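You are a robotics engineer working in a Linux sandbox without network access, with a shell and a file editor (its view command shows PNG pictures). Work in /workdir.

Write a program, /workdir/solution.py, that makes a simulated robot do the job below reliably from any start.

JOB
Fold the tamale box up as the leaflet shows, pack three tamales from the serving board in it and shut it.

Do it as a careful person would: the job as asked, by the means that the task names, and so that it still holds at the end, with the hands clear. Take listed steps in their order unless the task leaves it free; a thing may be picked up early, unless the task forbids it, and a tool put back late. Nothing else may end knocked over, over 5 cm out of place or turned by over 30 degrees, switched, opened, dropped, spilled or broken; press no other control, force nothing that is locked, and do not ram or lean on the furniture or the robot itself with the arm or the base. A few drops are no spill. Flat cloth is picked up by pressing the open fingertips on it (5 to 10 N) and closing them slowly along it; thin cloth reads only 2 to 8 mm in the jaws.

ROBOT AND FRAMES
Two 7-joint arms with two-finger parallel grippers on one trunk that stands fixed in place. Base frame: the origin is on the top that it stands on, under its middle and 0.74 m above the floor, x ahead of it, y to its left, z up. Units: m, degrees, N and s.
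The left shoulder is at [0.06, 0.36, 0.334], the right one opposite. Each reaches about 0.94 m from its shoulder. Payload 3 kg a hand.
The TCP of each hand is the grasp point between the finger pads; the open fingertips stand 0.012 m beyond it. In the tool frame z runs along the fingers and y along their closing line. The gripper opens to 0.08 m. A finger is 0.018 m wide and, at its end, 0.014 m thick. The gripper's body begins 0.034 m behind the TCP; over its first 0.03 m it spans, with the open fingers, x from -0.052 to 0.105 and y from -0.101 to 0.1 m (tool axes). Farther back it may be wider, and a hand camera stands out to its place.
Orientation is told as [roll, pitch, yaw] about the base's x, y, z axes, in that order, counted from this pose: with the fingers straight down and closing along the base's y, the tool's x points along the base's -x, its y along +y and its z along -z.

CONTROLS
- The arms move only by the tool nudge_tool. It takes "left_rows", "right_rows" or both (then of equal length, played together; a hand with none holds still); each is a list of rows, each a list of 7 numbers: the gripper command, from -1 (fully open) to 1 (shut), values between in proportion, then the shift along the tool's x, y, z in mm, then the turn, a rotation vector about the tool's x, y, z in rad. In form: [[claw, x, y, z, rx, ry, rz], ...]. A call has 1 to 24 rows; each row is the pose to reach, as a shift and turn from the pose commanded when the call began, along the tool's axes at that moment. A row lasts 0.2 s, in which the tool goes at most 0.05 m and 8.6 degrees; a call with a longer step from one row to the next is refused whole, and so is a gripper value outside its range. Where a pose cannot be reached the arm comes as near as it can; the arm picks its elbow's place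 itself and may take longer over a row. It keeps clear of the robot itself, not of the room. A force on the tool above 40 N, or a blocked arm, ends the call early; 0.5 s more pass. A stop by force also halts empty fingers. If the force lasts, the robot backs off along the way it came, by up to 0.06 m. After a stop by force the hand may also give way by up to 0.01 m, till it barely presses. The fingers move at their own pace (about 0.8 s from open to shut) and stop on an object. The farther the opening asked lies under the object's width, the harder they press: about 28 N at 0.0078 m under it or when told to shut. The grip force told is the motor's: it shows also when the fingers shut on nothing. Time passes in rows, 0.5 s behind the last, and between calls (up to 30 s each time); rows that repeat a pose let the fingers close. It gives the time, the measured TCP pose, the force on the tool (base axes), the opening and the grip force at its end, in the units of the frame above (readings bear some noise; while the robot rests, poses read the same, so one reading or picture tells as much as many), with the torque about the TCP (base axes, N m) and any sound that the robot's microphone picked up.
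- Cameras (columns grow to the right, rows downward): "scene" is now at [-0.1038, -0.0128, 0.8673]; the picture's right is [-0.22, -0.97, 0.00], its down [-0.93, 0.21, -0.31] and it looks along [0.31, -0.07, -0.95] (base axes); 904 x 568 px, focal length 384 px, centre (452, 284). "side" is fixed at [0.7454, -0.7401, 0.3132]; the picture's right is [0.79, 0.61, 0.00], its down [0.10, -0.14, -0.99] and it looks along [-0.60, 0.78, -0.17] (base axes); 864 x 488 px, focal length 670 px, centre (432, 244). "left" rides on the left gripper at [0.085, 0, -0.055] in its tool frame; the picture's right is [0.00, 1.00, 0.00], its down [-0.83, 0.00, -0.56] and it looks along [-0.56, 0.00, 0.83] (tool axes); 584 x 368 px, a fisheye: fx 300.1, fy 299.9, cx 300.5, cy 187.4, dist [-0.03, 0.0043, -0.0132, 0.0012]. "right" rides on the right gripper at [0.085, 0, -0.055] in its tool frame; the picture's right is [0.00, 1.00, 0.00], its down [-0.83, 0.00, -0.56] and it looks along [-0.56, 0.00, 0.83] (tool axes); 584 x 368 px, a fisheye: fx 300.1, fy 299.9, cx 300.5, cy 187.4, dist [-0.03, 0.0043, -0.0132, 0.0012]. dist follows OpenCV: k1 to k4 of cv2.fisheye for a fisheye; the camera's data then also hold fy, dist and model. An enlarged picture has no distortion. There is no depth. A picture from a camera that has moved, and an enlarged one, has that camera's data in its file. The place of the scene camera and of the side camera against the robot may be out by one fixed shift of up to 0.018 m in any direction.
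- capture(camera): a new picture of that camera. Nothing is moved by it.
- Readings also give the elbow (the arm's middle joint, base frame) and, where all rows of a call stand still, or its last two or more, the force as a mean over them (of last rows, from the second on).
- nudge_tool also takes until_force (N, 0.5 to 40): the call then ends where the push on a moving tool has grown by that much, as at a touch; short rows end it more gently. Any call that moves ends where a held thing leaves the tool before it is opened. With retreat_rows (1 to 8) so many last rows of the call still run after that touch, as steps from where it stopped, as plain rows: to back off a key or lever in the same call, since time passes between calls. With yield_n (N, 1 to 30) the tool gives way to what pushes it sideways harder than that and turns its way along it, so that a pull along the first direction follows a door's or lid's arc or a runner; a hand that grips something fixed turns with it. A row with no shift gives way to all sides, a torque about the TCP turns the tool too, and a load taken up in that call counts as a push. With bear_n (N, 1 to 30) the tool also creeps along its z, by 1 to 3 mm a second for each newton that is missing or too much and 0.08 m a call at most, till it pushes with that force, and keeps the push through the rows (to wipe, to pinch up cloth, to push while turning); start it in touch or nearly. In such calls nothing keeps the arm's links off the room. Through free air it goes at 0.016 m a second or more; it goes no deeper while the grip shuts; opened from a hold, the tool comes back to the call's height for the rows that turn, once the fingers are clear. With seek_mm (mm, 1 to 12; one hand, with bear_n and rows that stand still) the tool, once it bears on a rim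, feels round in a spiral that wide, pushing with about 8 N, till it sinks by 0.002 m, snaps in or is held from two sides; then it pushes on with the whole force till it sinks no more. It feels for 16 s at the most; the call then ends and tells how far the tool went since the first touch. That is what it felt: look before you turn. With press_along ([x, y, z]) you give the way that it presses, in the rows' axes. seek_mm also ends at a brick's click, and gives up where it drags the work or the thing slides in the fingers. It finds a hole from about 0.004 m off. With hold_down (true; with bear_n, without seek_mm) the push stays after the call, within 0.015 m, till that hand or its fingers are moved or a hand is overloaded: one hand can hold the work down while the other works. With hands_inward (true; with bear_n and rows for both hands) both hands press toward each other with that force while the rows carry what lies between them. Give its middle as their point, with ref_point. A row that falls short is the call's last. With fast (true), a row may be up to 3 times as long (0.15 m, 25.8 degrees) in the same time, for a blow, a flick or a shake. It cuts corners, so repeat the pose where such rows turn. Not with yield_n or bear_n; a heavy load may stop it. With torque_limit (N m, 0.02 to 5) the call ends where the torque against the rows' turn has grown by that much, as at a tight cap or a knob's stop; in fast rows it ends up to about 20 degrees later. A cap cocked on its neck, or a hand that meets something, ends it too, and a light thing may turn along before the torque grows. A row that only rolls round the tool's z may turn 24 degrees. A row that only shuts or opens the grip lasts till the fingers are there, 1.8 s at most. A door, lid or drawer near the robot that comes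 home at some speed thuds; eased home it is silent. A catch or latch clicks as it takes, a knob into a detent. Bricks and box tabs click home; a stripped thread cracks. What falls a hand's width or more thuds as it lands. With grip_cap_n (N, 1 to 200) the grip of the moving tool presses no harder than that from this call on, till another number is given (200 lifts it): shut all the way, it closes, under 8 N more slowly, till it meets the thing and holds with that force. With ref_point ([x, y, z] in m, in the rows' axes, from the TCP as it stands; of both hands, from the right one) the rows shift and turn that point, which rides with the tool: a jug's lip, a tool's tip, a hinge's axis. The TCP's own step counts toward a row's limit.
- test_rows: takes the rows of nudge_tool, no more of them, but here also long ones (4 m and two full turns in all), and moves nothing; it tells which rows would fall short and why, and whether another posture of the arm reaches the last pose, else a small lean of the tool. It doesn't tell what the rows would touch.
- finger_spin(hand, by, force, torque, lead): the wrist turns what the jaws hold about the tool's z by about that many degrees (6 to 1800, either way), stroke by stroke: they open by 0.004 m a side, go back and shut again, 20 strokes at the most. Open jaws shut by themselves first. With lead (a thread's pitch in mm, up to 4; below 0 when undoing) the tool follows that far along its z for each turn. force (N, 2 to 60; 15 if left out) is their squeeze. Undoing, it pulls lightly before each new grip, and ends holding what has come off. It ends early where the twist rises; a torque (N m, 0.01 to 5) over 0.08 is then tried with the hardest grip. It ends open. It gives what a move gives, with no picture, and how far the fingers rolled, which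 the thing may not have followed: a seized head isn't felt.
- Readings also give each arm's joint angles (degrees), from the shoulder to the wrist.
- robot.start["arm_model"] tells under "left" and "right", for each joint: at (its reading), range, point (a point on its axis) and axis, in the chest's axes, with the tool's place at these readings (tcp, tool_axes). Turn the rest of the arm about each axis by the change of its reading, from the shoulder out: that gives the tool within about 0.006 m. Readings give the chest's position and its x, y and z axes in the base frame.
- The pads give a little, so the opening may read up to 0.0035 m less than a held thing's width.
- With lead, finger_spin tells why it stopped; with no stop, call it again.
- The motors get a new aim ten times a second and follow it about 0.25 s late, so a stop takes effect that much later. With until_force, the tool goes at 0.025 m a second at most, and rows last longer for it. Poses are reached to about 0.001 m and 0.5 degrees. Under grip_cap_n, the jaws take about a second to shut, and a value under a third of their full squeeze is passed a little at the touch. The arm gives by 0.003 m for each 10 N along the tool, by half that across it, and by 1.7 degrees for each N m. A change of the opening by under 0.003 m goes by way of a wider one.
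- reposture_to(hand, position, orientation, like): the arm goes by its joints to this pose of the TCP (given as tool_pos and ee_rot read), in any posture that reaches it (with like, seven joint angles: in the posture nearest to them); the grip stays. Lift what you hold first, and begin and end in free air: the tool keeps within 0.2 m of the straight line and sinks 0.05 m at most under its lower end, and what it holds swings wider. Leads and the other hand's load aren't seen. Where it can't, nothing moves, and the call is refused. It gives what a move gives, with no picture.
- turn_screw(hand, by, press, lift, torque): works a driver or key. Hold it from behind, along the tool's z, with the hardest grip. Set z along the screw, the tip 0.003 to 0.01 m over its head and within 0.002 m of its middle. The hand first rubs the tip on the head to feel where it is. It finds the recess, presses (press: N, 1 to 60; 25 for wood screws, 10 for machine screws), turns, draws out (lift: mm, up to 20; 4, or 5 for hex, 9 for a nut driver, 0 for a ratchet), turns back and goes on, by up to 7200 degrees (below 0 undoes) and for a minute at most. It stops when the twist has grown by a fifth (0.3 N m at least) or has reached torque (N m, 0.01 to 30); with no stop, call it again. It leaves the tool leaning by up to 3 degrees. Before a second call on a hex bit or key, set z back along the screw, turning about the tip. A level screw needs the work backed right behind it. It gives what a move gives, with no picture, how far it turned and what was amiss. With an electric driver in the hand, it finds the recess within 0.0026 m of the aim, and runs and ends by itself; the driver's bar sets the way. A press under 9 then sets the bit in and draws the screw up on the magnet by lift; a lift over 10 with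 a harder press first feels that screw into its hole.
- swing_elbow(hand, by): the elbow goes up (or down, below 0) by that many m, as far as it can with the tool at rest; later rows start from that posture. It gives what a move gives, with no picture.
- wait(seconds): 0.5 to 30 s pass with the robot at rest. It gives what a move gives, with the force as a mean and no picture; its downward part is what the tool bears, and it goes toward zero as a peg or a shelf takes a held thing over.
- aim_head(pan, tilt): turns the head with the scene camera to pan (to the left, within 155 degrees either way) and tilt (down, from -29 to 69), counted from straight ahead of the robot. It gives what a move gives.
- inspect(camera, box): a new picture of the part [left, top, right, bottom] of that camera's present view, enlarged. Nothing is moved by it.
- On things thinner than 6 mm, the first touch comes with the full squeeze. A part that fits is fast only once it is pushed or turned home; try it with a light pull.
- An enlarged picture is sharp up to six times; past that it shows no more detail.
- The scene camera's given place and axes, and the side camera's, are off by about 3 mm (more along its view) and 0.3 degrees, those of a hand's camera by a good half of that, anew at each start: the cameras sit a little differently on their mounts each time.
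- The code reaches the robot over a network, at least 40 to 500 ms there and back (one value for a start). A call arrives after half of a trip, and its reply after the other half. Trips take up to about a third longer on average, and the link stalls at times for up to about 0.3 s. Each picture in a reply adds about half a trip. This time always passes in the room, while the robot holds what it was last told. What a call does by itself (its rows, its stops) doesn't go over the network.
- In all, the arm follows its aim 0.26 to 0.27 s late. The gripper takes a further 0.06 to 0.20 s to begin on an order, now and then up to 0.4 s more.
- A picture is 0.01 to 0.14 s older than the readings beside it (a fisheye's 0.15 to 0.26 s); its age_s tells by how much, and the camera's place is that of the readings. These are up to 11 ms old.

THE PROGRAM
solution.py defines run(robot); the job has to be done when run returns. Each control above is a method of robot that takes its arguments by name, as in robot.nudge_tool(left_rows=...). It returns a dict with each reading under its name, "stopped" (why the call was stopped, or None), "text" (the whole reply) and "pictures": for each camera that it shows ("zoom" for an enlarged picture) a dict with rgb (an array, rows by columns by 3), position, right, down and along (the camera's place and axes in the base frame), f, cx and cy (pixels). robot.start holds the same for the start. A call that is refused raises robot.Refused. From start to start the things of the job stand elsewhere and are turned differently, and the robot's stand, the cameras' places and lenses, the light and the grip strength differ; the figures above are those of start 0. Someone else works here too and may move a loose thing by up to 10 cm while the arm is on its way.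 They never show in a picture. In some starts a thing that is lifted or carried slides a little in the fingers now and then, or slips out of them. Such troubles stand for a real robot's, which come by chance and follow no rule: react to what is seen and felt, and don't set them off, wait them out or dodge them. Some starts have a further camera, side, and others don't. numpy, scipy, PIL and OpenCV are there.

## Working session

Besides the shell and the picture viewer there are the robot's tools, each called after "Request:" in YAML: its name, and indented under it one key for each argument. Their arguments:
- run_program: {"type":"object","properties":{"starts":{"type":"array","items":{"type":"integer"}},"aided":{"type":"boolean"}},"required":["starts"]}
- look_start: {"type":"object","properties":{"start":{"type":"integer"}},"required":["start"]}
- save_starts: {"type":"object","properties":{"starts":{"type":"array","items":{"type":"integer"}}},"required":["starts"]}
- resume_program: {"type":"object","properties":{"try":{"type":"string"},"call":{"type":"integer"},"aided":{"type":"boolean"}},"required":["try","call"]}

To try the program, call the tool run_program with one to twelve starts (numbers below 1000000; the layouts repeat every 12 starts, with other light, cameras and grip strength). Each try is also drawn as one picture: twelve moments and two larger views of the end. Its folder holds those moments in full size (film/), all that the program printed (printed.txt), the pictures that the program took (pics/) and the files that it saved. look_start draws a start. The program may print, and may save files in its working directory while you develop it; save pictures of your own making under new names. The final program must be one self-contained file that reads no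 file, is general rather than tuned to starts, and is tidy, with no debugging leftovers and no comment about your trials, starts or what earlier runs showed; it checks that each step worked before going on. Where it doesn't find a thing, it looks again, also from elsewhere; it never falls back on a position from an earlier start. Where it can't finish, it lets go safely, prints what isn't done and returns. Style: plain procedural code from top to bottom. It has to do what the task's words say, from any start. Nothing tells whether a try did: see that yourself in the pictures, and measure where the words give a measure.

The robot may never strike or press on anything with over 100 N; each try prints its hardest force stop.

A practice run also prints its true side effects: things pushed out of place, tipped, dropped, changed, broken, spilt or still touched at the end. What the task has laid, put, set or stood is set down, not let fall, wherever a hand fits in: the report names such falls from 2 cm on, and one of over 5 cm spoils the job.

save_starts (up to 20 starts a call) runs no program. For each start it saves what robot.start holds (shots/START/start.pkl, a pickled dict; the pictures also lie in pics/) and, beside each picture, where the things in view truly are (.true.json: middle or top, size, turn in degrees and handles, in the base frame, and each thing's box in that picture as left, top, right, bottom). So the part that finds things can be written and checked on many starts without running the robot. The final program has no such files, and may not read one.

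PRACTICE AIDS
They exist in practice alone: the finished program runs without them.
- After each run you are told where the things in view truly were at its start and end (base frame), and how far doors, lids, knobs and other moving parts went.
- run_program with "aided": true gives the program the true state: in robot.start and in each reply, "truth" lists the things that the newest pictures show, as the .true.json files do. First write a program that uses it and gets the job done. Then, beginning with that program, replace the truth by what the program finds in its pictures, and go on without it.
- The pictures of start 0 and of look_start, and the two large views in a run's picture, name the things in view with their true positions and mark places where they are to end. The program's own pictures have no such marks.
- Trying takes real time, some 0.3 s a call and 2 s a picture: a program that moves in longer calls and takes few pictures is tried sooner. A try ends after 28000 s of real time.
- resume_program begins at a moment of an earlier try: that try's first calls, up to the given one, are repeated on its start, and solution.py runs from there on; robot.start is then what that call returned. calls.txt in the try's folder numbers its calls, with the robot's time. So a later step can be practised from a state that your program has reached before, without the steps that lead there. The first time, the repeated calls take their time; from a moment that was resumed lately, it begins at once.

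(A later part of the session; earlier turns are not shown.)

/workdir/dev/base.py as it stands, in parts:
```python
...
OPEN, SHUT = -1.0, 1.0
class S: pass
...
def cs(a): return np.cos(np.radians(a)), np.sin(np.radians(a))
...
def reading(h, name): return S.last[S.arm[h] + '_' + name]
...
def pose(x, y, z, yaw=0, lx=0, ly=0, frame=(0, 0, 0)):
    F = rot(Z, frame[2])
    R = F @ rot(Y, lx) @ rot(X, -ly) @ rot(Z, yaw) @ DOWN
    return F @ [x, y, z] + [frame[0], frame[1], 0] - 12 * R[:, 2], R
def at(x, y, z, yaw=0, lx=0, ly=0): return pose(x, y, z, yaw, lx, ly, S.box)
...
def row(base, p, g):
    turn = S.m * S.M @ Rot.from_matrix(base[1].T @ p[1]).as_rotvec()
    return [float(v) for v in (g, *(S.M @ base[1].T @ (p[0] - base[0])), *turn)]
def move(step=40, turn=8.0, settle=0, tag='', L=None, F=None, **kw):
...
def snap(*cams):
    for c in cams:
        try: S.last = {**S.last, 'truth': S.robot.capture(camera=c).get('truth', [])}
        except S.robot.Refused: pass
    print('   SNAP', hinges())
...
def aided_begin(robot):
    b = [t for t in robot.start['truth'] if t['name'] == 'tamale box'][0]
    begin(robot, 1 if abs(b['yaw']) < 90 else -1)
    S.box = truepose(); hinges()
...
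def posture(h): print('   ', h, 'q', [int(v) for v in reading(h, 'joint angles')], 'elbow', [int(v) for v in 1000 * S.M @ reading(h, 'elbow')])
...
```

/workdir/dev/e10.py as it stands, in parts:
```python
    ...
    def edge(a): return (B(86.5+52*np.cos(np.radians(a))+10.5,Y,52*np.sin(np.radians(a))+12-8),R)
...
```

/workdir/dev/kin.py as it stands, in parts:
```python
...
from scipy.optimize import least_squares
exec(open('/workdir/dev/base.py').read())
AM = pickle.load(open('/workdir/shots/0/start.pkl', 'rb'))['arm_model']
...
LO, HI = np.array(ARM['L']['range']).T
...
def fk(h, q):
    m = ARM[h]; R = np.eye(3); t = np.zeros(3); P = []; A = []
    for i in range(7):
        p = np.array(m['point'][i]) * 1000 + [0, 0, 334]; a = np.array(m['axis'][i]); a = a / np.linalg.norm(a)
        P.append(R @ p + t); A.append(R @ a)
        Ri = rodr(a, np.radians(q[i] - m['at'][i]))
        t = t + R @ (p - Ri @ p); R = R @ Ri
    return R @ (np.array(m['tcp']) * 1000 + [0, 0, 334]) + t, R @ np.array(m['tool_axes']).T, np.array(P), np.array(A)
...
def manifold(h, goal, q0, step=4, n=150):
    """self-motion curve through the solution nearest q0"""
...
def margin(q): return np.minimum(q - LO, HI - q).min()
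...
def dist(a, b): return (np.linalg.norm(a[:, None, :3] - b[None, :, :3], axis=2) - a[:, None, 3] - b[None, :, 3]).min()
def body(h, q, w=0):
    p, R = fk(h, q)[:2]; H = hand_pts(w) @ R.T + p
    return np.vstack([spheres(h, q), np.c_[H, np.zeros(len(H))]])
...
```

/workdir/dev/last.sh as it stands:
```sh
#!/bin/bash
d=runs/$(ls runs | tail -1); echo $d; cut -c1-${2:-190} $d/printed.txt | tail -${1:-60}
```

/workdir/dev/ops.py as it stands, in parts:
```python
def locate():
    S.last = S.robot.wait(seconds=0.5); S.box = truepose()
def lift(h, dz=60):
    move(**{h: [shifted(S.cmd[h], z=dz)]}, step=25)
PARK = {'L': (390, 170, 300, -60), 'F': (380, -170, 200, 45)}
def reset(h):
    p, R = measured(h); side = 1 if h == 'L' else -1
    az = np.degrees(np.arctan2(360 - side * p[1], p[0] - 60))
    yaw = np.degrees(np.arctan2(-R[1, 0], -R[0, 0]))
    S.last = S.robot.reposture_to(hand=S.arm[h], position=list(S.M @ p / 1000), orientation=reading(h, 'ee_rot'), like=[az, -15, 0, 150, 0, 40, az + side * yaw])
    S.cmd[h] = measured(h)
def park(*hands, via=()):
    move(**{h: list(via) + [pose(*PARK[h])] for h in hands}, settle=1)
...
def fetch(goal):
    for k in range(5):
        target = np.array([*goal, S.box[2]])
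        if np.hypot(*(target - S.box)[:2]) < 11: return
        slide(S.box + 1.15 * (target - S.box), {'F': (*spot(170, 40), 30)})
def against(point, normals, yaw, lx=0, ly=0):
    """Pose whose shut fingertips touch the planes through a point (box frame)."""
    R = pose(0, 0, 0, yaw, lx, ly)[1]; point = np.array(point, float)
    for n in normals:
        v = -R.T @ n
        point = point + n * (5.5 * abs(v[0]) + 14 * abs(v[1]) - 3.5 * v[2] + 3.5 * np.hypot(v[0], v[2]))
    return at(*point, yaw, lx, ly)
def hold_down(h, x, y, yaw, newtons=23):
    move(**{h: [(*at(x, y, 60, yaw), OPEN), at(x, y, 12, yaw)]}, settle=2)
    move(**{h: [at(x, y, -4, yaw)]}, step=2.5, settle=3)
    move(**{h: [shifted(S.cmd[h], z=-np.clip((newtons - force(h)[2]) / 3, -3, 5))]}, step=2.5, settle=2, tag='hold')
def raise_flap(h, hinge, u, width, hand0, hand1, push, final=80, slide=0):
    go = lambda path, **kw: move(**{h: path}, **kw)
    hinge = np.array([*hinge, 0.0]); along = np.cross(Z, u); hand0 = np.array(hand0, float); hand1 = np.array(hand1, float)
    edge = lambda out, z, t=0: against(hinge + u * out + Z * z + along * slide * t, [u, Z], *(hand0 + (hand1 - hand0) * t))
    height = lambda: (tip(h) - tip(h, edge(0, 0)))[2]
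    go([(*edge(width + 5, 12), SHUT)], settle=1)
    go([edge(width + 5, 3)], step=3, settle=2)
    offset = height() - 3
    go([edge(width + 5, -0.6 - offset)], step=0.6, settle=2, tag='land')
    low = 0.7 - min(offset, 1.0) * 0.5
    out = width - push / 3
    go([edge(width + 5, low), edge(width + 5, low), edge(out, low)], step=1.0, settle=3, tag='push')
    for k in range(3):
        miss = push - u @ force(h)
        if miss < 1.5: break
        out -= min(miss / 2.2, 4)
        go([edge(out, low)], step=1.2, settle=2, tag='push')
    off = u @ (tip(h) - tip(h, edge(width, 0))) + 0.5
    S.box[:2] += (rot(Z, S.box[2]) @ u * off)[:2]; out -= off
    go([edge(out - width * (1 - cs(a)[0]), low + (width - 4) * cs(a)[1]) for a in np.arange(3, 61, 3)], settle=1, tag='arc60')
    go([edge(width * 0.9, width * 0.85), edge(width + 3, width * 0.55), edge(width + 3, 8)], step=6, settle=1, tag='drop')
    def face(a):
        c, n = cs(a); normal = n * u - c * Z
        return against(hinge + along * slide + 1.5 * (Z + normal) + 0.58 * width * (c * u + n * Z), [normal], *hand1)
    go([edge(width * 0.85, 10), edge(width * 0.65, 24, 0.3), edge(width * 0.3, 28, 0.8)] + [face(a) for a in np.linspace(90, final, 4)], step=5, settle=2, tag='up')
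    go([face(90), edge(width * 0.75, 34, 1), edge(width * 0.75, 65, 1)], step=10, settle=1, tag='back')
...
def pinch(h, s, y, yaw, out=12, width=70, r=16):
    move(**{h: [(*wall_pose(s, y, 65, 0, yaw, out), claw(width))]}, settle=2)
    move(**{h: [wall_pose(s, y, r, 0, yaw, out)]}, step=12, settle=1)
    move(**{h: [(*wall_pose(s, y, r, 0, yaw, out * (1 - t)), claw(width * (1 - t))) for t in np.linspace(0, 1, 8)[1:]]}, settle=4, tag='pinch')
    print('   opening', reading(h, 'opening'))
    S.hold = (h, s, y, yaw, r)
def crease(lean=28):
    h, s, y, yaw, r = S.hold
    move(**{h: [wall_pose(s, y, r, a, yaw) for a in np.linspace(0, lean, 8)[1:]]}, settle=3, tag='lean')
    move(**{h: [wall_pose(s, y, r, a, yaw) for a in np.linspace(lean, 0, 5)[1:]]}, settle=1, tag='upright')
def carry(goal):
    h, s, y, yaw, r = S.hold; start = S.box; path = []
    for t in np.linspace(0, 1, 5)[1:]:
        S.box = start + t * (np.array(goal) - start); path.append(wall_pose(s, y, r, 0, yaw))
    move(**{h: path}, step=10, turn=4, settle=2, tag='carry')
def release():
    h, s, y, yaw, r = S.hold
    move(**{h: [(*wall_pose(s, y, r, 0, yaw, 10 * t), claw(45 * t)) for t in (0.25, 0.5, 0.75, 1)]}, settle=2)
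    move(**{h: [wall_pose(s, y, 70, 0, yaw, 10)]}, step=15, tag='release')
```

Request:
run_program:
  starts: [7]
  aided: true

```text
start 7: the program ran to its end; ended at 21 s after 152 calls; force stops 0; side effects: none; picture: runs/034_start7/film.png
truly, at the start (base frame, m): tamale box middle [0.139, -0.133, 0.002], turned 174.0 degrees; tamale middle [0.146, 0.195, 0.022], turned -180.0 degrees; tamale box inside top [0.139, -0.135, 0.003], turned 174.0 degrees; tamale middle [0.228, 0.195, 0.022], turned -175.0 degrees; tamale middle [0.064, 0.195, 0.022], turned 175.0 degrees; box leaflet middle [0.466, -0.182, 0.133], turned -87.0 degrees; door lever middle [0.772, 0.612, 0.281], turned to -0.0 degrees (shut 0.0, open 40.0); tamale box left front ear middle [0.261, -0.045, 0.002], turned to -0.0 degrees (shut 90.0, open 0.0); serving board middle [0.146, 0.195, 0.006], turned -90.0 degrees; tamale box left side middle [0.252, -0.144, 0.002], turned to -0.0 degrees (shut 90.0, open 0.0)
truly, at the end (base frame, m): tamale box middle [0.139, -0.133, 0.002], turned 174.0 degrees; tamale middle [0.146, 0.195, 0.022], turned -180.0 degrees; tamale box inside top [0.139, -0.135, 0.003], turned 174.0 degrees; tamale middle [0.228, 0.195, 0.022], turned -175.0 degrees; tamale middle [0.064, 0.195, 0.022], turned 175.0 degrees; tamale box left front ear middle [0.261, -0.045, 0.002], turned to -0.0 degrees (shut 90.0, open 0.0); tamale box left side middle [0.252, -0.144, 0.002], turned to -0.0 degrees (shut 90.0, open 0.0); box leaflet middle [0.466, -0.182, 0.133], turned -87.0 degrees; tamale box front wall middle [0.149, -0.033, 0.002], turned to -0.0 degrees (shut 90.0, open 0.0); tamale box wall top middle [0.152, -0.003, 0.002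], turned to -0.0 degrees (shut 90.0, open 0.0); serving board middle [0.146, 0.195, 0.006], turned -90.0 degrees; tamale box left back ear middle [0.242, -0.244, 0.002], turned to 0.0 degrees (shut 90.0, open 0.0); tamale box inner wall middle [0.155, 0.026, 0.002], turned to -0.0 degrees (shut 90.0, open 0.0); tamale box back wall middle [0.129, -0.233, 0.002], turned to -0.0 degrees (shut 90.0, open 0.0); tamale box right front ear middle [0.037, -0.022, 0.002], turned to -0.0 degrees (shut 90.0, open 0.0); tamale box left lid wing middle [0.221, -0.342, 0.002], turned to 0.0 degrees (shut 90.0, open 0.0)
truly, parts that move: door lever turns from 0 (shut) to 40 (open) degrees: -0 at the start, -0 to -0 on the way, -0 at the end; tamale box left front ear turns from 90 (shut) to 0 (open) degrees: -0 at the start, -0 to -0 on the way, -0 at the end; tamale box left side turns from 90 (shut) to 0 (open) degrees: -0 at the start, -0 to -0 on the way, -0 at the end; tamale box front wall turns from 90 (shut) to 0 (open) degrees: -0 at the start, -0 to -0 on the way, -0 at the end; tamale box wall top turns from 90 (shut) to 0 (open) degrees: -0 at the start, -0 to -0 on the way, -0 at the end; tamale box left back ear turns from 90 (shut) to 0 (open) degrees: 0 at the start, 0 to 0 on the way, 0 at the end; tamale box inner wall turns from 90 (shut) to 0 (open) degrees: -0 at the start, -0 to -0 on the way, -0 at the end; tamale box back wall turns from 90 (shut) to 0 (open) degrees: -0 at the start, -0 to -0 on the way, -0 at the end
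e ar 90/0:1the ar 90/50:1the ar 180/-50:1the ar 180/0:1the ar 180/50:1the ar
225 65 0/-50:2body 0/0:1the ar 0/50:1the ar 90/-50:2body 90/0:1the ar 90/50:1the ar 180/-50:2body 180/0:1the ar 180/50:1the ar
225 110 0/-50:1the ar 0/0:1the ar 0/50:1the ar 90/-50:1the ar 90/0:1the ar 90/50:1the ar 180/-50:1the ar 180/0:1the ar 180/50:1the ar
225 65 180 -50 0/25,-50:3other arm 0/25,0:4other arm 0/65,-50:3other arm 0/65,0:4other arm -45/25,-50:3other arm -45/25,0:4other arm -45/65,-50:3other arm -45/65,0:4other arm -135/25,-50:3other arm -135/25,0:4other arm -135/65,-50:3other arm -135/65,0:4other arm -180/25,-50:3other arm -180/25,0:4other arm -180/65,-50:3other arm -180/65,0:4other arm
225 65 180 0 0/25,-50:3other arm 0/25,0:4other arm 0/65,-50:3other arm 0/65,0:4other arm -45/25,-50:3other arm -45/25,0:4other arm -45/65,-50:3other arm -45/65,0:4other arm -135/25,-50:3other arm -135/25,0:4other arm -135/65,-50:3other arm -135/65,0:4other arm -180/25,-50:3other arm -180/25,0:4other arm -180/65,-50:3other arm -180/65,0:4other arm
225 65 0 50 0/25,-50:3other arm 0/25,0:4other arm 0/65,-50:3other arm 0/65,0:4other arm -45/25,-50:3other arm -45/25,0:4other arm -45/65,-50:3other arm -45/65,0:4other arm -135/25,-50:3other arm -135/25,0:4other arm -135/65,-50:3other arm -135/65,0:4other arm -180/25,-50:3other arm -180/25,0:4other arm -180/65,-50:3other arm -180/65,0:3other arm
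225 65 90 50 0/25,-50:3other arm 0/25,0:4other arm 0/65,-50:4other arm 0/65,0:4other arm -45/25,-50:3other arm/3other arm -45/25,0:4other arm -45/65,-50:4other arm -45/65,0:4other arm -135/25,-50:3other arm -135/25,0:4other arm -135/65,-50:4other arm -135/65,0:4other arm -180/25,-50:3other arm/3other arm -180/25,0:4other arm -180/65,-50:3other arm -180/65,0:4other arm
205 90 90 50 0/25,-50:3other arm 0/25,0:4other arm 0/65,-50:4other arm 0/65,0:4other arm -45/25,-50:3other arm -45/25,0:4other arm -45/65,-50:4other arm -45/65,0:4other arm -135/25,-50:3other arm -135/25,0:4other arm -135/65,-50:4other arm -135/65,0:4other arm -180/25,-50:3other arm -180/25,0:4other arm -180/65,-50:4other arm -180/65,0:4other arm
183 110 90 50 0/25,-50:4other arm 0/25,0:3other arm/3other arm 0/65,-50:4other arm 0/65,0:4other arm -45/25,-50:4other arm -45/25,0:3other arm/3other arm -45/65,-50:4other arm -45/65,0:4other arm -135/25,-50:4other arm -135/25,0:3other arm/3other arm -135/65,-50:4other arm -135/65,0:4other arm -180/25,-50:4other arm -180/25,0:3other arm/3other arm -180/65,-50:4other arm -180/65,0:4other arm
```

```bash
cd /workdir; cat > dev/e22.py <<'EOF'
def both(Ls, Fs):
    t = S.robot.test_rows(**{S.arm['L'] + '_rows': [row(S.cmd['L'], p, SHUT) for p in Ls], S.arm['F'] + '_rows': [row(S.cmd['F'], p, SHUT) for p in Fs]})['text']
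    ms = re.findall(r'fall short: row ([\d, ]+) \(row \d+: ([^;]*)', t)
    if not ms: return 'ok'
    return '/'.join(m[0].replace(', ', '') + m[1].replace("the arm would meet the ", '').replace("robot's ", '').replace(' at its end (1 is at the shoulder)', '').replace('joint ', 'j')[:2] for m in ms)
def main(robot):
    aided_begin(robot); S.allow = 0
    move(**{h: [(np.r_[S.cmd[h][0][:2], 330], S.cmd[h][1])] for h in 'LF'})
    move(L=[pose(430, 170, 330, -60)], F=[pose(250, -40, 160, 70)], settle=1)
    posture('L'); posture('F')
    def arc(y, yaw):
        e = lambda out, z: against(np.array([-86.5 - out, y, z]), [-X, Z], yaw)
        return [at(-60, y, 90, yaw), e(57, 30), e(57, 1), e(57, 1), e(57, 1), e(45, 26), e(26, 45), e(0, 52)]
    good = []
    for cx in (183, 205, 225):
        for cy in (65, 110):
            S.box = np.array([cx, cy, 0.0]); out = []
            for yaw in (0, 90, 135, 180):
                for y in (-50, 0, 50):
                    r = both([S.cmd['L']] * 8, arc(y, yaw)); out.append(f'{yaw}/{y}:{r[:1] + r[-2:]}')
                    if r == 'ok': good.append((cx, cy, yaw, y))
            print(cx, cy, ' '.join(out))
    for cx, cy, yaw, y in good:
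        S.box = np.array([cx, cy, 0.0]); out = []
        for lyaw in (0, -60, -180):
            for lx, ly in ((25, -50), (25, 0), (65, -50), (65, 0)):
                Ls = [S.cmd['L']] * 3 + [at(lx + 40, ly, 100, lyaw)] + [at(lx, ly, 3, lyaw)] * 4
                r = both(Ls, arc(y, yaw))
                if r[0] in 'o8': out.append(f'{lyaw}/{lx},{ly}:{r[0]}')
        print(cx, cy, yaw, y, '|', ' '.join(out))
EOF
cat dev/base.py dev/ops.py dev/e22.py > solution.py
```

```text
(no output)
```

Request:
run_program:
  starts: [7]
  aided: true

```text
start 7: the program ran to its end; ended at 31 s after 242 calls; force stops 0; side effects: none; picture: runs/035_start7/film.png
truly, at the start (base frame, m): tamale box middle [0.139, -0.133, 0.002], turned 174.0 degrees; tamale middle [0.146, 0.195, 0.022], turned -180.0 degrees; tamale box inside top [0.139, -0.135, 0.003], turned 174.0 degrees; tamale middle [0.228, 0.195, 0.022], turned -175.0 degrees; tamale middle [0.064, 0.195, 0.022], turned 175.0 degrees; box leaflet middle [0.466, -0.182, 0.133], turned -87.0 degrees; door lever middle [0.772, 0.612, 0.281], turned to -0.0 degrees (shut 0.0, open 40.0); tamale box left front ear middle [0.261, -0.045, 0.002], turned to -0.0 degrees (shut 90.0, open 0.0); serving board middle [0.146, 0.195, 0.006], turned -90.0 degrees; tamale box left side middle [0.252, -0.144, 0.002], turned to -0.0 degrees (shut 90.0, open 0.0)
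truly, at the end (base frame, m): tamale box middle [0.139, -0.133, 0.002], turned 174.0 degrees; tamale middle [0.146, 0.195, 0.022], turned -180.0 degrees; tamale box inside top [0.139, -0.135, 0.003], turned 174.0 degrees; tamale middle [0.228, 0.195, 0.022], turned -175.0 degrees; tamale middle [0.064, 0.195, 0.022], turned 175.0 degrees; tamale box left front ear middle [0.261, -0.045, 0.002], turned to -0.0 degrees (shut 90.0, open 0.0); tamale box inner wall middle [0.155, 0.026, 0.002], turned to -0.0 degrees (shut 90.0, open 0.0); tamale box wall top middle [0.152, -0.003, 0.002], turned to -0.0 degrees (shut 90.0, open 0.0); tamale box front wall middle [0.149, -0.033, 0.002], turned to -0.0 degrees (shut 90.0, open 0.0); tamale box left side middle [0.252, -0.144, 0.002], turned to -0.0 degrees (shut 90.0, open 0.0); serving board middle [0.146, 0.195, 0.006], turned -90.0 degrees; box leaflet middle [0.466, -0.182, 0.133], turned -87.0 degrees; tamale box right front ear middle [0.037, -0.022, 0.002], turned to -0.0 degrees (shut 90.0, open 0.0); tamale box right side middle [0.026, -0.122, 0.002], turned to -0.0 degrees (shut 90.0, open 0.0); tamale box left back ear middle [0.242, -0.244, 0.002], turned to 0.0 degrees (shut 90.0, open 0.0); tamale box back wall middle [0.129, -0.233, 0.002], turned to -0.0 degrees (shut 90.0, open 0.0)
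truly, parts that move: door lever turns from 0 (shut) to 40 (open) degrees: -0 at the start, -0 to -0 on the way, -0 at the end; tamale box left front ear turns from 90 (shut) to 0 (open) degrees: -0 at the start, -0 to -0 on the way, -0 at the end; tamale box left side turns from 90 (shut) to 0 (open) degrees: -0 at the start, -0 to -0 on the way, -0 at the end; tamale box inner wall turns from 90 (shut) to 0 (open) degrees: -0 at the start, -0 to -0 on the way, -0 at the end; tamale box wall top turns from 90 (shut) to 0 (open) degrees: -0 at the start, -0 to -0 on the way, -0 at the end; tamale box front wall turns from 90 (shut) to 0 (open) degrees: -0 at the start, -0 to -0 on the way, -0 at the end; tamale box right front ear turns from 90 (shut) to 0 (open) degrees: -0 at the start, -0 to -0 on the way, -0 at the end; tamale box right side turns from 90 (shut) to 0 (open) degrees: -0 at the start, -0 to -0 on the way, -0 at the end
    L q [26, -23, 0, 141, 0, 61, -33] elbow [14, 380, 658]
    F q [36, -14, 24, 160, 10, 33, -18] elbow [37, -333, 658]
183 65 0/-50:2bo 0/0:2bo 0/50:2bo 90/-50:2bo 90/0:2bo 90/50:2bo 135/-50:2bo 135/0:2bo 135/50:2bo 180/-50:2bo 180/0:2bo 180/50:2bo
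183 110 0/-50:2bo 0/0:2bo 0/50:2bo 90/-50:2bo 90/0:2bo 90/50:2bo 135/-50:2bo 135/0:2bo 135/50:2bo 180/-50:2bo 180/0:2bo 180/50:2bo
205 65 0/-50:2bo 0/0:2bo 0/50:2bo 90/-50:2bo 90/0:3bo 90/50:2bo 135/-50:2bo 135/0:2bo 135/50:3bo 180/-50:2bo 180/0:2bo 180/50:ook
205 110 0/-50:2bo 0/0:2bo 0/50:2bo 90/-50:2bo 90/0:2bo 90/50:ook 135/-50:2bo 135/0:2bo 135/50:ook 180/-50:2bo 180/0:ook 180/50:2bo
225 65 0/-50:2bo 0/0:ook 0/50:3bo 90/-50:2bo 90/0:3bo 90/50:ook 135/-50:2bo 135/0:2bo 135/50:3bo 180/-50:2bo 180/0:ook 180/50:ook
225 110 0/-50:ook 0/0:3bo 0/50:2bo 90/-50:3bo 90/0:ook 90/50:ook 135/-50:2bo 135/0:2bo 135/50:ook 180/-50:ook 180/0:ook 180/50:2bo
205 65 180 50 | 
205 110 90 50 | -60/25,0:8 -180/25,0:8
205 110 135 50 | -60/25,0:8 -180/25,0:8
205 110 180 0 | 
225 65 0 0 | 0/65,0:8
225 65 90 50 | 
225 65 180 0 | 0/65,0:8
225 65 180 50 | 
225 110 0 -50 | 0/25,0:8 0/65,-50:8 0/65,0:o -60/25,0:8 -60/65,0:8
225 110 90 0 | 
225 110 90 50 | 
225 110 135 50 | 
225 110 180 -50 | 0/25,0:8 0/65,-50:8 0/65,0:8 -60/65,0:8
225 110 180 0 |
```

```bash
cd /workdir; dev/last.sh 60 220
```

```text
runs/035_start7
    L q [26, -23, 0, 141, 0, 61, -33] elbow [14, 380, 658]
    F q [36, -14, 24, 160, 10, 33, -18] elbow [37, -333, 658]
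183 65 0/-50:2bo 0/0:2bo 0/50:2bo 90/-50:2bo 90/0:2bo 90/50:2bo 135/-50:2bo 135/0:2bo 135/50:2bo 180/-50:2bo 180/0:2bo 180/50:2bo
183 110 0/-50:2bo 0/0:2bo 0/50:2bo 90/-50:2bo 90/0:2bo 90/50:2bo 135/-50:2bo 135/0:2bo 135/50:2bo 180/-50:2bo 180/0:2bo 180/50:2bo
205 65 0/-50:2bo 0/0:2bo 0/50:2bo 90/-50:2bo 90/0:3bo 90/50:2bo 135/-50:2bo 135/0:2bo 135/50:3bo 180/-50:2bo 180/0:2bo 180/50:ook
205 110 0/-50:2bo 0/0:2bo 0/50:2bo 90/-50:2bo 90/0:2bo 90/50:ook 135/-50:2bo 135/0:2bo 135/50:ook 180/-50:2bo 180/0:ook 180/50:2bo
225 65 0/-50:2bo 0/0:ook 0/50:3bo 90/-50:2bo 90/0:3bo 90/50:ook 135/-50:2bo 135/0:2bo 135/50:3bo 180/-50:2bo 180/0:ook 180/50:ook
225 110 0/-50:ook 0/0:3bo 0/50:2bo 90/-50:3bo 90/0:ook 90/50:ook 135/-50:2bo 135/0:2bo 135/50:ook 180/-50:ook 180/0:ook 180/50:2bo
205 65 180 50 | 
205 110 90 50 | -60/25,0:8 -180/25,0:8
205 110 135 50 | -60/25,0:8 -180/25,0:8
205 110 180 0 | 
225 65 0 0 | 0/65,0:8
225 65 90 50 | 
225 65 180 0 | 0/65,0:8
225 65 180 50 | 
225 110 0 -50 | 0/25,0:8 0/65,-50:8 0/65,0:o -60/25,0:8 -60/65,0:8
225 110 90 0 | 
225 110 90 50 | 
225 110 135 50 | 
225 110 180 -50 | 0/25,0:8 0/65,-50:8 0/65,0:8 -60/65,0:8
225 110 180 0 | 
```

```bash
cd /workdir; python3 - <<'EOF'
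import re
s=open('dev/ops.py').read()
old=s[s.index('def reset(h):'):s.index('OUTLINE')]
new='''def reset(h):
    if abs(reading(h, 'joint angles')[2]) > 30:
        posture(h); S.last = S.robot.swing_elbow(hand=S.arm[h], by=0.25); print('   swing', S.last['t'], S.last['stopped']); posture(h)
def park(*hands, via=()):
    move(**{h: list(via) + [pose(*PARK[h])] for h in hands}, settle=1)
    for h in hands: reset(h)
'''
s=s.replace(old,new)
s=s.replace('''def hold_down(h, x, y, yaw, newtons=23):
    move(**{h: [(*at(x, y, 60, yaw), OPEN), at(x, y, 12, yaw)]}, settle=2)
    move(**{h: [at(x, y, -4, yaw)]}, step=2.5, settle=3)''','''def hold_down(h, x, y, yaw, newtons=23, lx=0):
    move(**{h: [(*at(x, y, 70, yaw, lx), OPEN), at(x, y, 12, yaw, lx)]}, settle=2)
    move(**{h: [at(x, y, -4, yaw, lx)]}, step=2.5, settle=3)''')
s=s.replace('''    go([edge(width * 0.9, width * 0.85)''','''    if final < 0:
        for a in (68, 76, 84, 92, 100):
            go([edge(width * cs(a)[0] - 3, low + (width - 4) * cs(a)[1], (a - 60) / 40)], step=2.5, settle=1, tag=f'arc{a}')
        go([edge(width * 0.3, width + 8, 1), edge(width * 0.5, 75, 1)], step=6, settle=1, tag='back')
        return
    go([edge(width * 0.9, width * 0.85)''')
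open('dev/ops.py','w').write(s)
EOF
cat > dev/e23.py <<'EOF'
def main(robot):
    aided_begin(robot); S.allow = 0
    move(**{h: [(np.r_[S.cmd[h][0][:2], 330], S.cmd[h][1])] for h in 'LF'})
    park('L', 'F')
    move(F=[pose(220, -20, 150, 30)]); locate()
    fetch([155, 70])
    hold_down('F', -45, 30, 10)
    move(L=[pose(320, 60, 200, 0), (*at(156, -25, 100, 0), SHUT)], tag='come')
    raise_flap('L', (86.5, -25), X, 52, (0, 0, 0), (0, 20, 0), 14, -1, 0); posture('L')
    move(L=[pose(320, 60, 200, 0)]); lift('F', 80); park('F', via=[pose(200, -60, 140, 45)]); reset('L'); locate()
    move(L=[pose(290, 40, 150, -90)])
    pinch('L', 1, -45, -90); posture('L')
    crease(); posture('L')
    carry([228, 110, 0]); locate(); release(); move(L=[pose(330, 80, 200, -45)]); reset('L'); locate()
    move(F=[pose(180, -20, 140, 20), at(-100, -45, 80, 0), (*at(-150, -45, 40, 0), SHUT)], tag='wait')
    hold_down('L', 62, 0, 0); posture('L')
    raise_flap('F', (-86.5, -45), -X, 52, (0, 0, 0), (0, -15, 0), 14, -1, 0); posture('F')
    snap('side')
EOF
cat dev/base.py dev/ops.py dev/e23.py > solution.py
```

```text
(no output)
```

Request:
run_program:
  starts: [7]
  aided: true

```text
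start 7: the program ran to its end; ended at 29 s after 15 calls; force stops 0; side effects: tamale box is still touched; tamale box back is still touched; picture: runs/036_start7/film.png
truly, at the start (base frame, m): tamale box middle [0.139, -0.133, 0.002], turned 174.0 degrees; tamale middle [0.146, 0.195, 0.022], turned -180.0 degrees; tamale box inside top [0.139, -0.135, 0.003], turned 174.0 degrees; tamale middle [0.228, 0.195, 0.022], turned -175.0 degrees; tamale middle [0.064, 0.195, 0.022], turned 175.0 degrees; box leaflet middle [0.466, -0.182, 0.133], turned -87.0 degrees; door lever middle [0.772, 0.612, 0.281], turned to -0.0 degrees (shut 0.0, open 40.0); tamale box left front ear middle [0.261, -0.045, 0.002], turned to -0.0 degrees (shut 90.0, open 0.0); serving board middle [0.146, 0.195, 0.006], turned -90.0 degrees; tamale box left side middle [0.252, -0.144, 0.002], turned to -0.0 degrees (shut 90.0, open 0.0)
truly, at the end (base frame, m): tamale box middle [0.153, -0.072, 0.002], turned 174.0 degrees; tamale middle [0.146, 0.195, 0.022], turned -180.0 degrees; tamale box inside top [0.152, -0.074, 0.003], turned 174.0 degrees; tamale middle [0.228, 0.195, 0.022], turned -175.0 degrees; tamale middle [0.064, 0.195, 0.022], turned 175.0 degrees; tamale box right side middle [0.04, -0.061, 0.002], turned to 0.1 degrees (shut 90.0, open 0.0); tamale box back wall middle [0.142, -0.173, 0.002], turned to 0.0 degrees (shut 90.0, open 0.0); tamale box right back ear middle [0.03, -0.16, 0.002], turned to 0.2 degrees (shut 90.0, open 0.0); tamale box left side middle [0.265, -0.084, 0.002], turned to 0.0 degrees (shut 90.0, open 0.0); tamale box left front ear middle [0.275, 0.015, 0.002], turned to 0.0 degrees (shut 90.0, open 0.0); tamale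 box front wall middle [0.163, 0.028, 0.002], turned to 0.0 degrees (shut 90.0, open 0.0); tamale box right front ear middle [0.051, 0.039, 0.002], turned to 0.0 degrees (shut 90.0, open 0.0); tamale box left back ear middle [0.255, -0.184, 0.002], turned to 0.1 degrees (shut 90.0, open 0.0); tamale box wall top middle [0.166, 0.058, 0.002], turned to 0.3 degrees (shut 90.0, open 0.0); tamale box lid middle [0.132, -0.268, 0.002], turned to -0.0 degrees (shut 90.0, open 0.0); tamale box right lid wing middle [0.03, -0.26, 0.002], turned to 0.0 degrees (shut 90.0, open 0.0)
truly, parts that move: door lever turns from 0 (shut) to 40 (open) degrees: -0 at the start, -0 to -0 on the way, -0 at the end; tamale box left front ear turns from 90 (shut) to 0 (open) degrees: -0 at the start, -0 to -0 on the way, 0 at the end; tamale box left side turns from 90 (shut) to 0 (open) degrees: -0 at the start, -0 to -0 on the way, 0 at the end; tamale box inner wall turns from 90 (shut) to 0 (open) degrees: -0 at the start, -0 to -0 on the way, -0 at the end; tamale box left back ear turns from 90 (shut) to 0 (open) degrees: 0 at the start, 0 to 0.1 on the way, 0.1 at the end; tamale box wall top turns from 90 (shut) to 0 (open) degrees: -0 at the start, -0 to 0.3 on the way, 0.3 at the end; tamale box front wall turns from 90 (shut) to 0 (open) degrees: -0 at the start, -0 to -0 on the way, 0 at the end; tamale box left lid wing turns from 90 (shut) to 0 (open) degrees: 0 at the start, 0 to 0 on the way, 0 at the end
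press t=11 F=[20.6 -95.1 3.3] e=[-0.5 0.6 2.3] f=[2.0 -1.2 6.1] q3,4=18,147  | box=[139.0 133.0 6.0]
slide t=15 F=[30.0 -169.9 3.1] e=[-1.8 -0.2 2.1] f=[-0.5 2.6 6.6] q3,4=8,157  | box=[153.0 72.0 6.0]
hold t=24 F=[-44.0 30.6 3.0] e=[1.0 0.6 8.4] f=[-0.1 -8.5 26.3] q3,4=22,139  | box=[153.0 72.0 6.0]
come t=27 L=[155.4 -23.8 99.1] e=[-0.6 1.2 -0.9] f=[-0.3 0.7 -0.2] q3,4=20,158  | box=[153.0 72.0 6.0]
 t=29 L=[157.4 -24.2 86.3] e=[4.9 0.8 74.3] f=[-0.4 -1.0 -0.3] q3,4=32,157 stopped in row 2 (right hand): the arm was blocked; the commanded pose is now the measured one | box=[153.0 72.0 6.0]
    L q [15, 4, 32, 157, -8, 18, 62] elbow [138, 292, 643]
    F q [55, 29, 22, 139, -40, 16, 97] elbow [159, -160, 571]
   SNAP box=[153.0 72.0 6.0]
ABORTED
```

```bash
cd /workdir; dev/last.sh 60 220
```

```text
runs/036_start7
press t=11 F=[20.6 -95.1 3.3] e=[-0.5 0.6 2.3] f=[2.0 -1.2 6.1] q3,4=18,147  | box=[139.0 133.0 6.0]
slide t=15 F=[30.0 -169.9 3.1] e=[-1.8 -0.2 2.1] f=[-0.5 2.6 6.6] q3,4=8,157  | box=[153.0 72.0 6.0]
hold t=24 F=[-44.0 30.6 3.0] e=[1.0 0.6 8.4] f=[-0.1 -8.5 26.3] q3,4=22,139  | box=[153.0 72.0 6.0]
come t=27 L=[155.4 -23.8 99.1] e=[-0.6 1.2 -0.9] f=[-0.3 0.7 -0.2] q3,4=20,158  | box=[153.0 72.0 6.0]
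 t=29 L=[157.4 -24.2 86.3] e=[4.9 0.8 74.3] f=[-0.4 -1.0 -0.3] q3,4=32,157 stopped in row 2 (right hand): the arm was blocked; the commanded pose is now the measured one | box=[153.0 72.0 6.0]
    L q [15, 4, 32, 157, -8, 18, 62] elbow [138, 292, 643]
    F q [55, 29, 22, 139, -40, 16, 97] elbow [159, -160, 571]
   SNAP box=[153.0 72.0 6.0]
ABORTED
```

View /workdir/runs/036_start7/film.png

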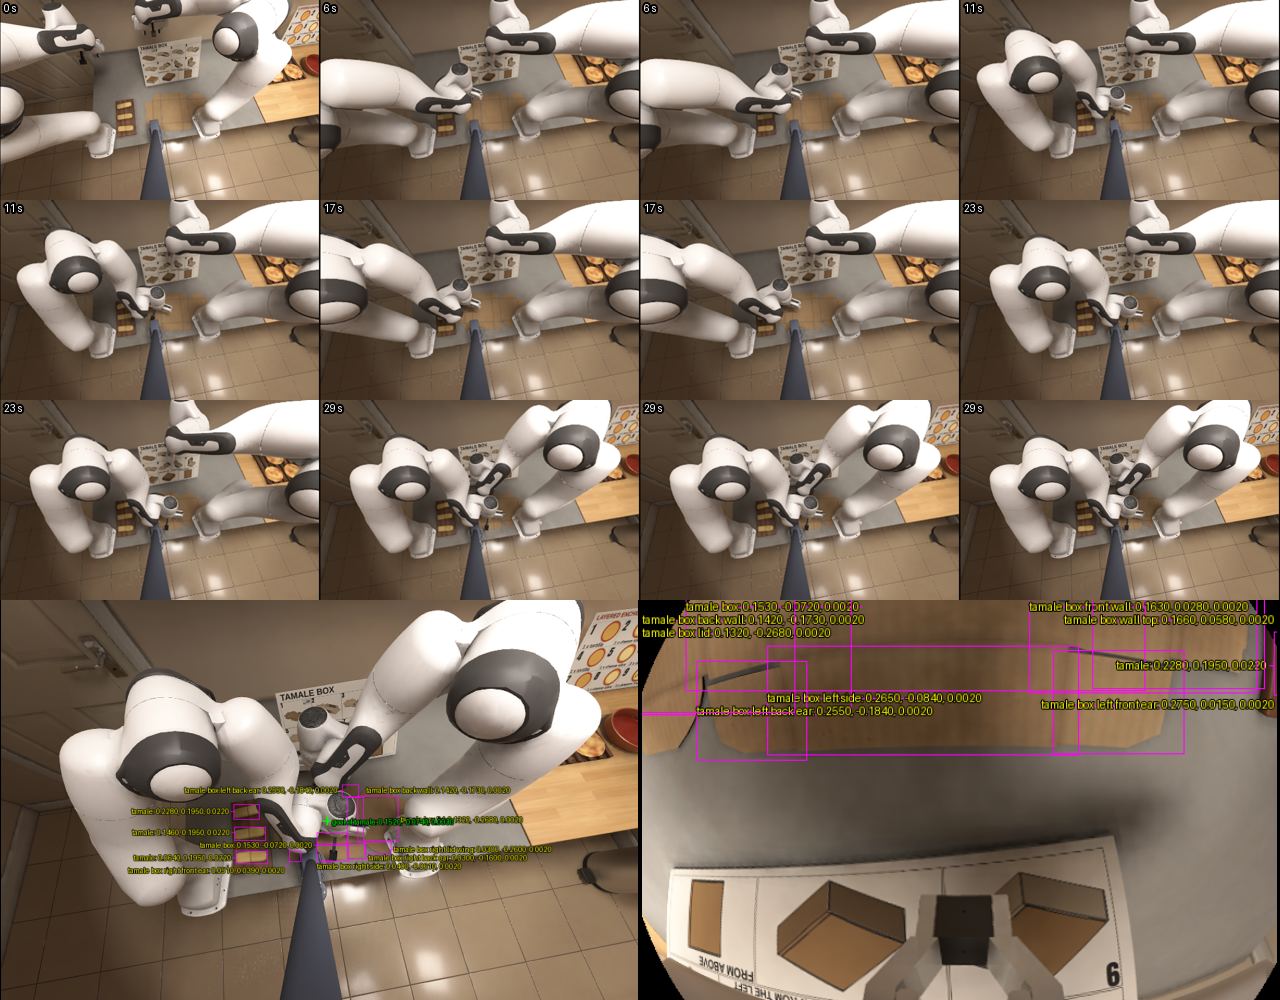

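```bash
cd /workdir; grep -l "blocked" runs/*/printed.txt; grep -h "blocked" runs/*/printed.txt | cut -c1-220; cat runs/036_start7/calls.txt | tail -4; ls runs/036_start7/pics
```

```text
runs/020_start0/printed.txt
runs/036_start7/printed.txt
 t=37 L=[4.2 38.2 195.4] e=[112.2 13.2 125.4] f=[0.5 -0.0 0.2] F=[182.5 -160.8 172.7] e=[74.5 -115.8 102.7] f=[0.2 0.6 -0.8] stopped in row 2 (left hand): the arm was blocked (upper arm on something outside); the command
 t=29 L=[157.4 -24.2 86.3] e=[4.9 0.8 74.3] f=[-0.4 -1.0 -0.3] q3,4=32,157 stopped in row 2 (right hand): the arm was blocked; the commanded pose is now the measured one | box=[153.0 72.0 6.0]
12 24.0 s nudge_tool
13 27.1 s nudge_tool
14 28.8 s nudge_tool
15 28.9 s capture
000_left.json
000_left.png
000_right.json
000_right.png
000_scene.json
000_scene.png
000_side.json
000_side.png
020_side.json
020_side.png
```

```bash
cd /workdir; python3 - <<'EOF'
s=open('dev/ops.py').read()
s=s.replace("go([(*edge(width + 5, 12), SHUT)], settle=1)","go([(*edge(width + 5, 12), SHUT)], step=18, settle=1)")
s=s.replace("at(x, y, 12, yaw, lx)]}, settle=2)","at(x, y, 12, yaw, lx)]}, step=25, settle=2)")
open('dev/ops.py','w').write(s)
EOF
cat dev/base.py dev/ops.py dev/e23.py > solution.py
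```

```text
(no output)
```

Request:
run_program:
  starts: [7]
  aided: true

```text
start 7: the program ran to its end; ended at 30 s after 15 calls; force stops 1, the hardest at 40 N; side effects: tamale box is still touched; picture: runs/037_start7/film.png
truly, at the start (base frame, m): tamale box middle [0.139, -0.133, 0.002], turned 174.0 degrees; tamale middle [0.146, 0.195, 0.022], turned -180.0 degrees; tamale box inside top [0.139, -0.135, 0.003], turned 174.0 degrees; tamale middle [0.228, 0.195, 0.022], turned -175.0 degrees; tamale middle [0.064, 0.195, 0.022], turned 175.0 degrees; box leaflet middle [0.466, -0.182, 0.133], turned -87.0 degrees; door lever middle [0.772, 0.612, 0.281], turned to -0.0 degrees (shut 0.0, open 40.0); tamale box left front ear middle [0.261, -0.045, 0.002], turned to -0.0 degrees (shut 90.0, open 0.0); serving board middle [0.146, 0.195, 0.006], turned -90.0 degrees; tamale box left side middle [0.252, -0.144, 0.002], turned to -0.0 degrees (shut 90.0, open 0.0)
truly, at the end (base frame, m): tamale box middle [0.151, -0.077, 0.002], turned 174.0 degrees; tamale middle [0.146, 0.195, 0.022], turned -180.0 degrees; tamale box inside top [0.151, -0.079, 0.003], turned 174.0 degrees; tamale middle [0.228, 0.195, 0.022], turned -175.0 degrees; tamale middle [0.064, 0.195, 0.022], turned 175.0 degrees; tamale box right side middle [0.039, -0.066, 0.002], turned to 0.1 degrees (shut 90.0, open 0.0); tamale box back wall middle [0.141, -0.178, 0.002], turned to 0.0 degrees (shut 90.0, open 0.0); tamale box right back ear middle [0.028, -0.165, 0.002], turned to 0.2 degrees (shut 90.0, open 0.0); tamale box left side middle [0.264, -0.089, 0.002], turned to 0.0 degrees (shut 90.0, open 0.0); tamale box left front ear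 middle [0.274, 0.01, 0.002], turned to 0.1 degrees (shut 90.0, open 0.0); tamale box front wall middle [0.162, 0.023, 0.002], turned to 0.0 degrees (shut 90.0, open 0.0); tamale box right front ear middle [0.049, 0.034, 0.002], turned to 0.1 degrees (shut 90.0, open 0.0); tamale box left back ear middle [0.253, -0.189, 0.002], turned to 0.1 degrees (shut 90.0, open 0.0); tamale box wall top middle [0.165, 0.053, 0.002], turned to 0.4 degrees (shut 90.0, open 0.0); tamale box lid middle [0.131, -0.273, 0.002], turned to 0.0 degrees (shut 90.0, open 0.0); tamale box right lid wing middle [0.029, -0.265, 0.002], turned to 0.0 degrees (shut 90.0, open 0.0)
truly, parts that move: door lever turns from 0 (shut) to 40 (open) degrees: -0 at the start, -0 to -0 on the way, -0 at the end; tamale box left front ear turns from 90 (shut) to 0 (open) degrees: -0 at the start, -0 to 0.1 on the way, 0.1 at the end; tamale box left side turns from 90 (shut) to 0 (open) degrees: -0 at the start, -0 to -0 on the way, 0 at the end; tamale box inner wall turns from 90 (shut) to 0 (open) degrees: -0 at the start, -0 to -0 on the way, -0 at the end; tamale box left back ear turns from 90 (shut) to 0 (open) degrees: 0 at the start, 0 to 0.1 on the way, 0.1 at the end; tamale box wall top turns from 90 (shut) to 0 (open) degrees: -0 at the start, -0 to 0.4 on the way, 0.4 at the end; tamale box front wall turns from 90 (shut) to 0 (open) degrees: -0 at the start, -0 to -0 on the way, 0 at the end; tamale box left lid wing turns from 90 (shut) to 0 (open) degrees: 0 at the start, 0 to 0 on the way, 0 at the end
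press t=11 F=[20.5 -95.0 3.5] e=[-0.6 0.8 2.5] f=[-0.4 -0.6 6.5] q3,4=18,147  | box=[139.0 134.0 6.0]
slide t=16 F=[30.1 -170.2 3.2] e=[-1.7 -0.5 2.2] f=[-0.0 2.7 7.3] q3,4=8,157  | box=[152.0 78.0 6.0]
hold t=25 F=[-45.3 30.3 3.0] e=[-0.3 0.3 8.3] f=[-1.8 -7.5 23.4] q3,4=22,138  | box=[152.0 77.0 6.0]
come t=28 L=[155.0 -24.0 98.5] e=[-1.0 1.0 -1.5] f=[-0.2 0.6 0.0] q3,4=19,159  | box=[152.0 78.0 6.0]
 t=30 L=[157.1 -23.5 88.9] e=[4.6 1.5 76.9] f=[0.4 -0.4 0.3] q3,4=37,159 stopped in row 3 (left hand): the force on the tool passed its limit at 40 N (the readings are from after the stop); the commanded pose is now the measured one | box=[151.0 77.0 6.0]
    L q [10, 3, 37, 159, -7, 18, 60] elbow [136, 296, 644]
    F q [54, 29, 23, 138, -40, 17, 98] elbow [161, -160, 570]
   SNAP box=[151.0 77.0 6.0]
ABORTED
```

```bash
cd /workdir; dev/last.sh 60 220
```

```text
runs/037_start7
press t=11 F=[20.5 -95.0 3.5] e=[-0.6 0.8 2.5] f=[-0.4 -0.6 6.5] q3,4=18,147  | box=[139.0 134.0 6.0]
slide t=16 F=[30.1 -170.2 3.2] e=[-1.7 -0.5 2.2] f=[-0.0 2.7 7.3] q3,4=8,157  | box=[152.0 78.0 6.0]
hold t=25 F=[-45.3 30.3 3.0] e=[-0.3 0.3 8.3] f=[-1.8 -7.5 23.4] q3,4=22,138  | box=[152.0 77.0 6.0]
come t=28 L=[155.0 -24.0 98.5] e=[-1.0 1.0 -1.5] f=[-0.2 0.6 0.0] q3,4=19,159  | box=[152.0 78.0 6.0]
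 t=30 L=[157.1 -23.5 88.9] e=[4.6 1.5 76.9] f=[0.4 -0.4 0.3] q3,4=37,159 stopped in row 3 (left hand): the force on the tool passed its limit at 40 N (the readings are from after the stop); the commanded pose is now the 
    L q [10, 3, 37, 159, -7, 18, 60] elbow [136, 296, 644]
    F q [54, 29, 23, 138, -40, 17, 98] elbow [161, -160, 570]
   SNAP box=[151.0 77.0 6.0]
ABORTED
```

```bash
cd /workdir; cat > /tmp/a.py <<'EOF'
import sys; sys.path.insert(0,'/workdir/dev')
from kin import *
print(np.c_[LO,HI].tolist())
def rep(qL,qF,name):
    a=body('L',qL); b=body('F',qF,80)
    D=np.linalg.norm(a[:,None,:3]-b[None,:,:3],axis=2)-a[:,None,3]-b[None,:,3]
    i,j=np.unravel_index(D.argmin(),D.shape)
    print(name,'d=%.0f'%D.min(),np.round(a[i]),np.round(b[j]),'tipL',np.round(fk('L',qL)[0]),'W',np.round(fk('L',qL)[2][4]),'tipF',np.round(fk('F',qF)[0]),np.round(fk('F',qF)[2][4]))
rep([15,4,32,157,-8,18,62],[55,29,22,139,-40,16,97],'036')
rep([10,3,37,159,-7,18,60],[54,29,23,138,-40,17,98],'037')
rep([152,-55,-116,151,-93,47,25],[54,31,28,129,-34,26,30],'033 short')
rep([-24,31,65,148,-25,34,69],[54,29,23,138,-40,17,98],'033 back')
S.box=np.array([152,77,6.]); qF=[54,29,23,138,-40,17,98]
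for z in (100,50,0):
    print(z)
    for q in manifold('L',at(155,-25,z,0),[15,4,32,157,-8,18,62])[::7]:
        if margin(q)>0 and q[1]>-10:
            b=body('L',q); print(np.round(q).astype(int),'E',np.round(fk('L',q)[2][3]).astype(int),'d %.0f'%dist(b,body('F',qF,80)))
EOF
python3 /tmp/a.py
```

```text
[[-164.0, 164.0], [-99.0, 99.0], [-164.0, 164.0], [6.0, 174.0], [-164.0, 164.0], [-33.0, 179.0], [-209.0, 119.0]]
036 d=-13 [212.  94. 310.  50.] [225.  35. 284.  28.] tipL [326.  59. 106.] W [269. 135. 311.] tipF [111. 107.  21.] [145.  21. 226.]
037 d=-10 [205. 101. 308.  50.] [228.  40. 289.  28.] tipL [317.  71. 103.] W [262. 143. 309.] tipF [115. 114.  26.] [147.  27. 230.]
033 short d=-21 [231. 168. 223.  50.] [196. 105. 257.  50.] tipL [255.  56.  17.] W [294. 137. 223.] tipF [102. 169.  50.] [130.  82. 256.]
033 back d=-9 [266.  94. 307.  50.] [228.  40. 289.  28.] tipL [296.  37.  81.] W [325. 125. 286.] tipF [115. 114.  26.] [147.  27. 230.]
100
[149  95 -88 152  94  93   3] E [-166  127  303] d -69
[148  75 -87 152  86  75   3] E [-156  127  410] d -69
[147  56 -85 152  76  58   6] E [-116  145  506] d -65
[145  37 -84 154  64  42  11] E [-55 178 580] d -56
[142  22 -83 156  48  30  22] E [ 10 217 623] d -54
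[140  11 -84 158  28  23  36] E [ 62 254 643] d -39
[135   2 -84 159   7  21  51] E [102 287 649] d -19
[117   0 -67 159   1  21  55] E [112 295 650] d -14
[ 97   0 -47 159   1  20  55] E [113 296 650] d -13
[ 77   0 -27 159   0  20  55] E [114 296 650] d -13
[ 57   0  -7 159   0  20  55] E [114 296 650] d -13
[ 37   0  12 159   0  20  56] E [114 297 650] d -12
[ 17   0  32 159   0  21  56] E [115 297 650] d -12
[ -2   0  52 159  -1  21  56] E [115 297 650] d -12
[-22   1  71 159  -2  21  57] E [117 299 650] d -11
[-38   4  85 159 -12  21  64] E [135 314 649] d -8
[-41  13  84 158 -33  25  79] E [175 352 640] d -8
[-44  26  83 155 -52  33  92] E [222 401 615] d -8
[-46  42  84 153 -68  46 102] E [270 460 563] d -8
[-48  61  86 152 -79  62 106] E [308 511 483] d -8
[-49  80  87 152 -88  80 108] E [327 542 383] d -8
50
[148  89 -79 151  99  84   3] E [-163  122  324] d -57
[143  70 -77 150  91  66   1] E [-135  115  426] d -58
[138  51 -73 151  82  49   2] E [-80 126 514] d -57
[129  35 -66 152  70  33   7] E [-12 151 575] d -59
[116  23 -55 153  57  23  15] E [ 46 180 606] d -62
[101  16 -42 155  42  16  25] E [ 85 204 620] d -60
[ 85  13 -29 157  28  13  35] E [112 223 626] d -60
[ 68  11 -15 158  14  12  45] E [132 239 629] d -56
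[ 50  11  -1 158   1  11  55] E [150 253 629] d -47
[ 33  11  13 158 -13  12  65] E [166 268 629] d -34
[ 16  13  27 157 -27  13  75] E [185 285 626] d -20
[ -1  16  41 156 -41  16  85] E [207 307 621] d -4
[-16  22  54 154 -55  22  95] E [236 341 608] d 4
[-29  33  65 152 -69  32 103] E [273 392 579] d 4
[-38  49  72 151 -81  47 108] E [310 455 522] d 4
[-44  68  77 150 -90  64 110] E [332 509 437] d 4
[-48  87  79 150 -98  82 109] E [332 541 335] d 4
0
[148  95 -71 148 108  85   4] E [-162  126  281] d -75
[141  76 -69 147 100  67   0] E [-134  102  380] d -79
[132  59 -64 147  92  50  -2] E [-79  97 468] d -81
[121  43 -55 147  84  34  -1] E [-11 110 531] d -80
[106  33 -41 148  74  22   2] E [ 52 131 567] d -76
[ 89  27 -27 150  62  13   9] E [100 154 584] d -82
[ 74  23 -14 152  47   8  20] E [134 174 592] d -85
[ 62  22  -6 154  29   4  34] E [159 192 596] d -80
[ 53  21  -1 155   8   3  50] E [178 208 598] d -69
[ 44  22   2 155 -13   3  66] E [196 223 598] d -43
[ 35  22   7 154 -34   5  81] E [215 240 595] d -17
[ 21  24  17 151 -51   9  94] E [238 264 590] d 4
[  6  28  31 149 -65  15 104] E [265 298 581] d 4
[-11  35  45 148 -77  25 110] E [295 345 560] d 4
[-25  47  57 147 -86  38 113] E [326 407 518] d 4
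[-36  63  66 147 -94  54 113] E [345 472 448] d 4
[ -43   81   70  148 -102   72  111] E [343 522 356] d 4
```

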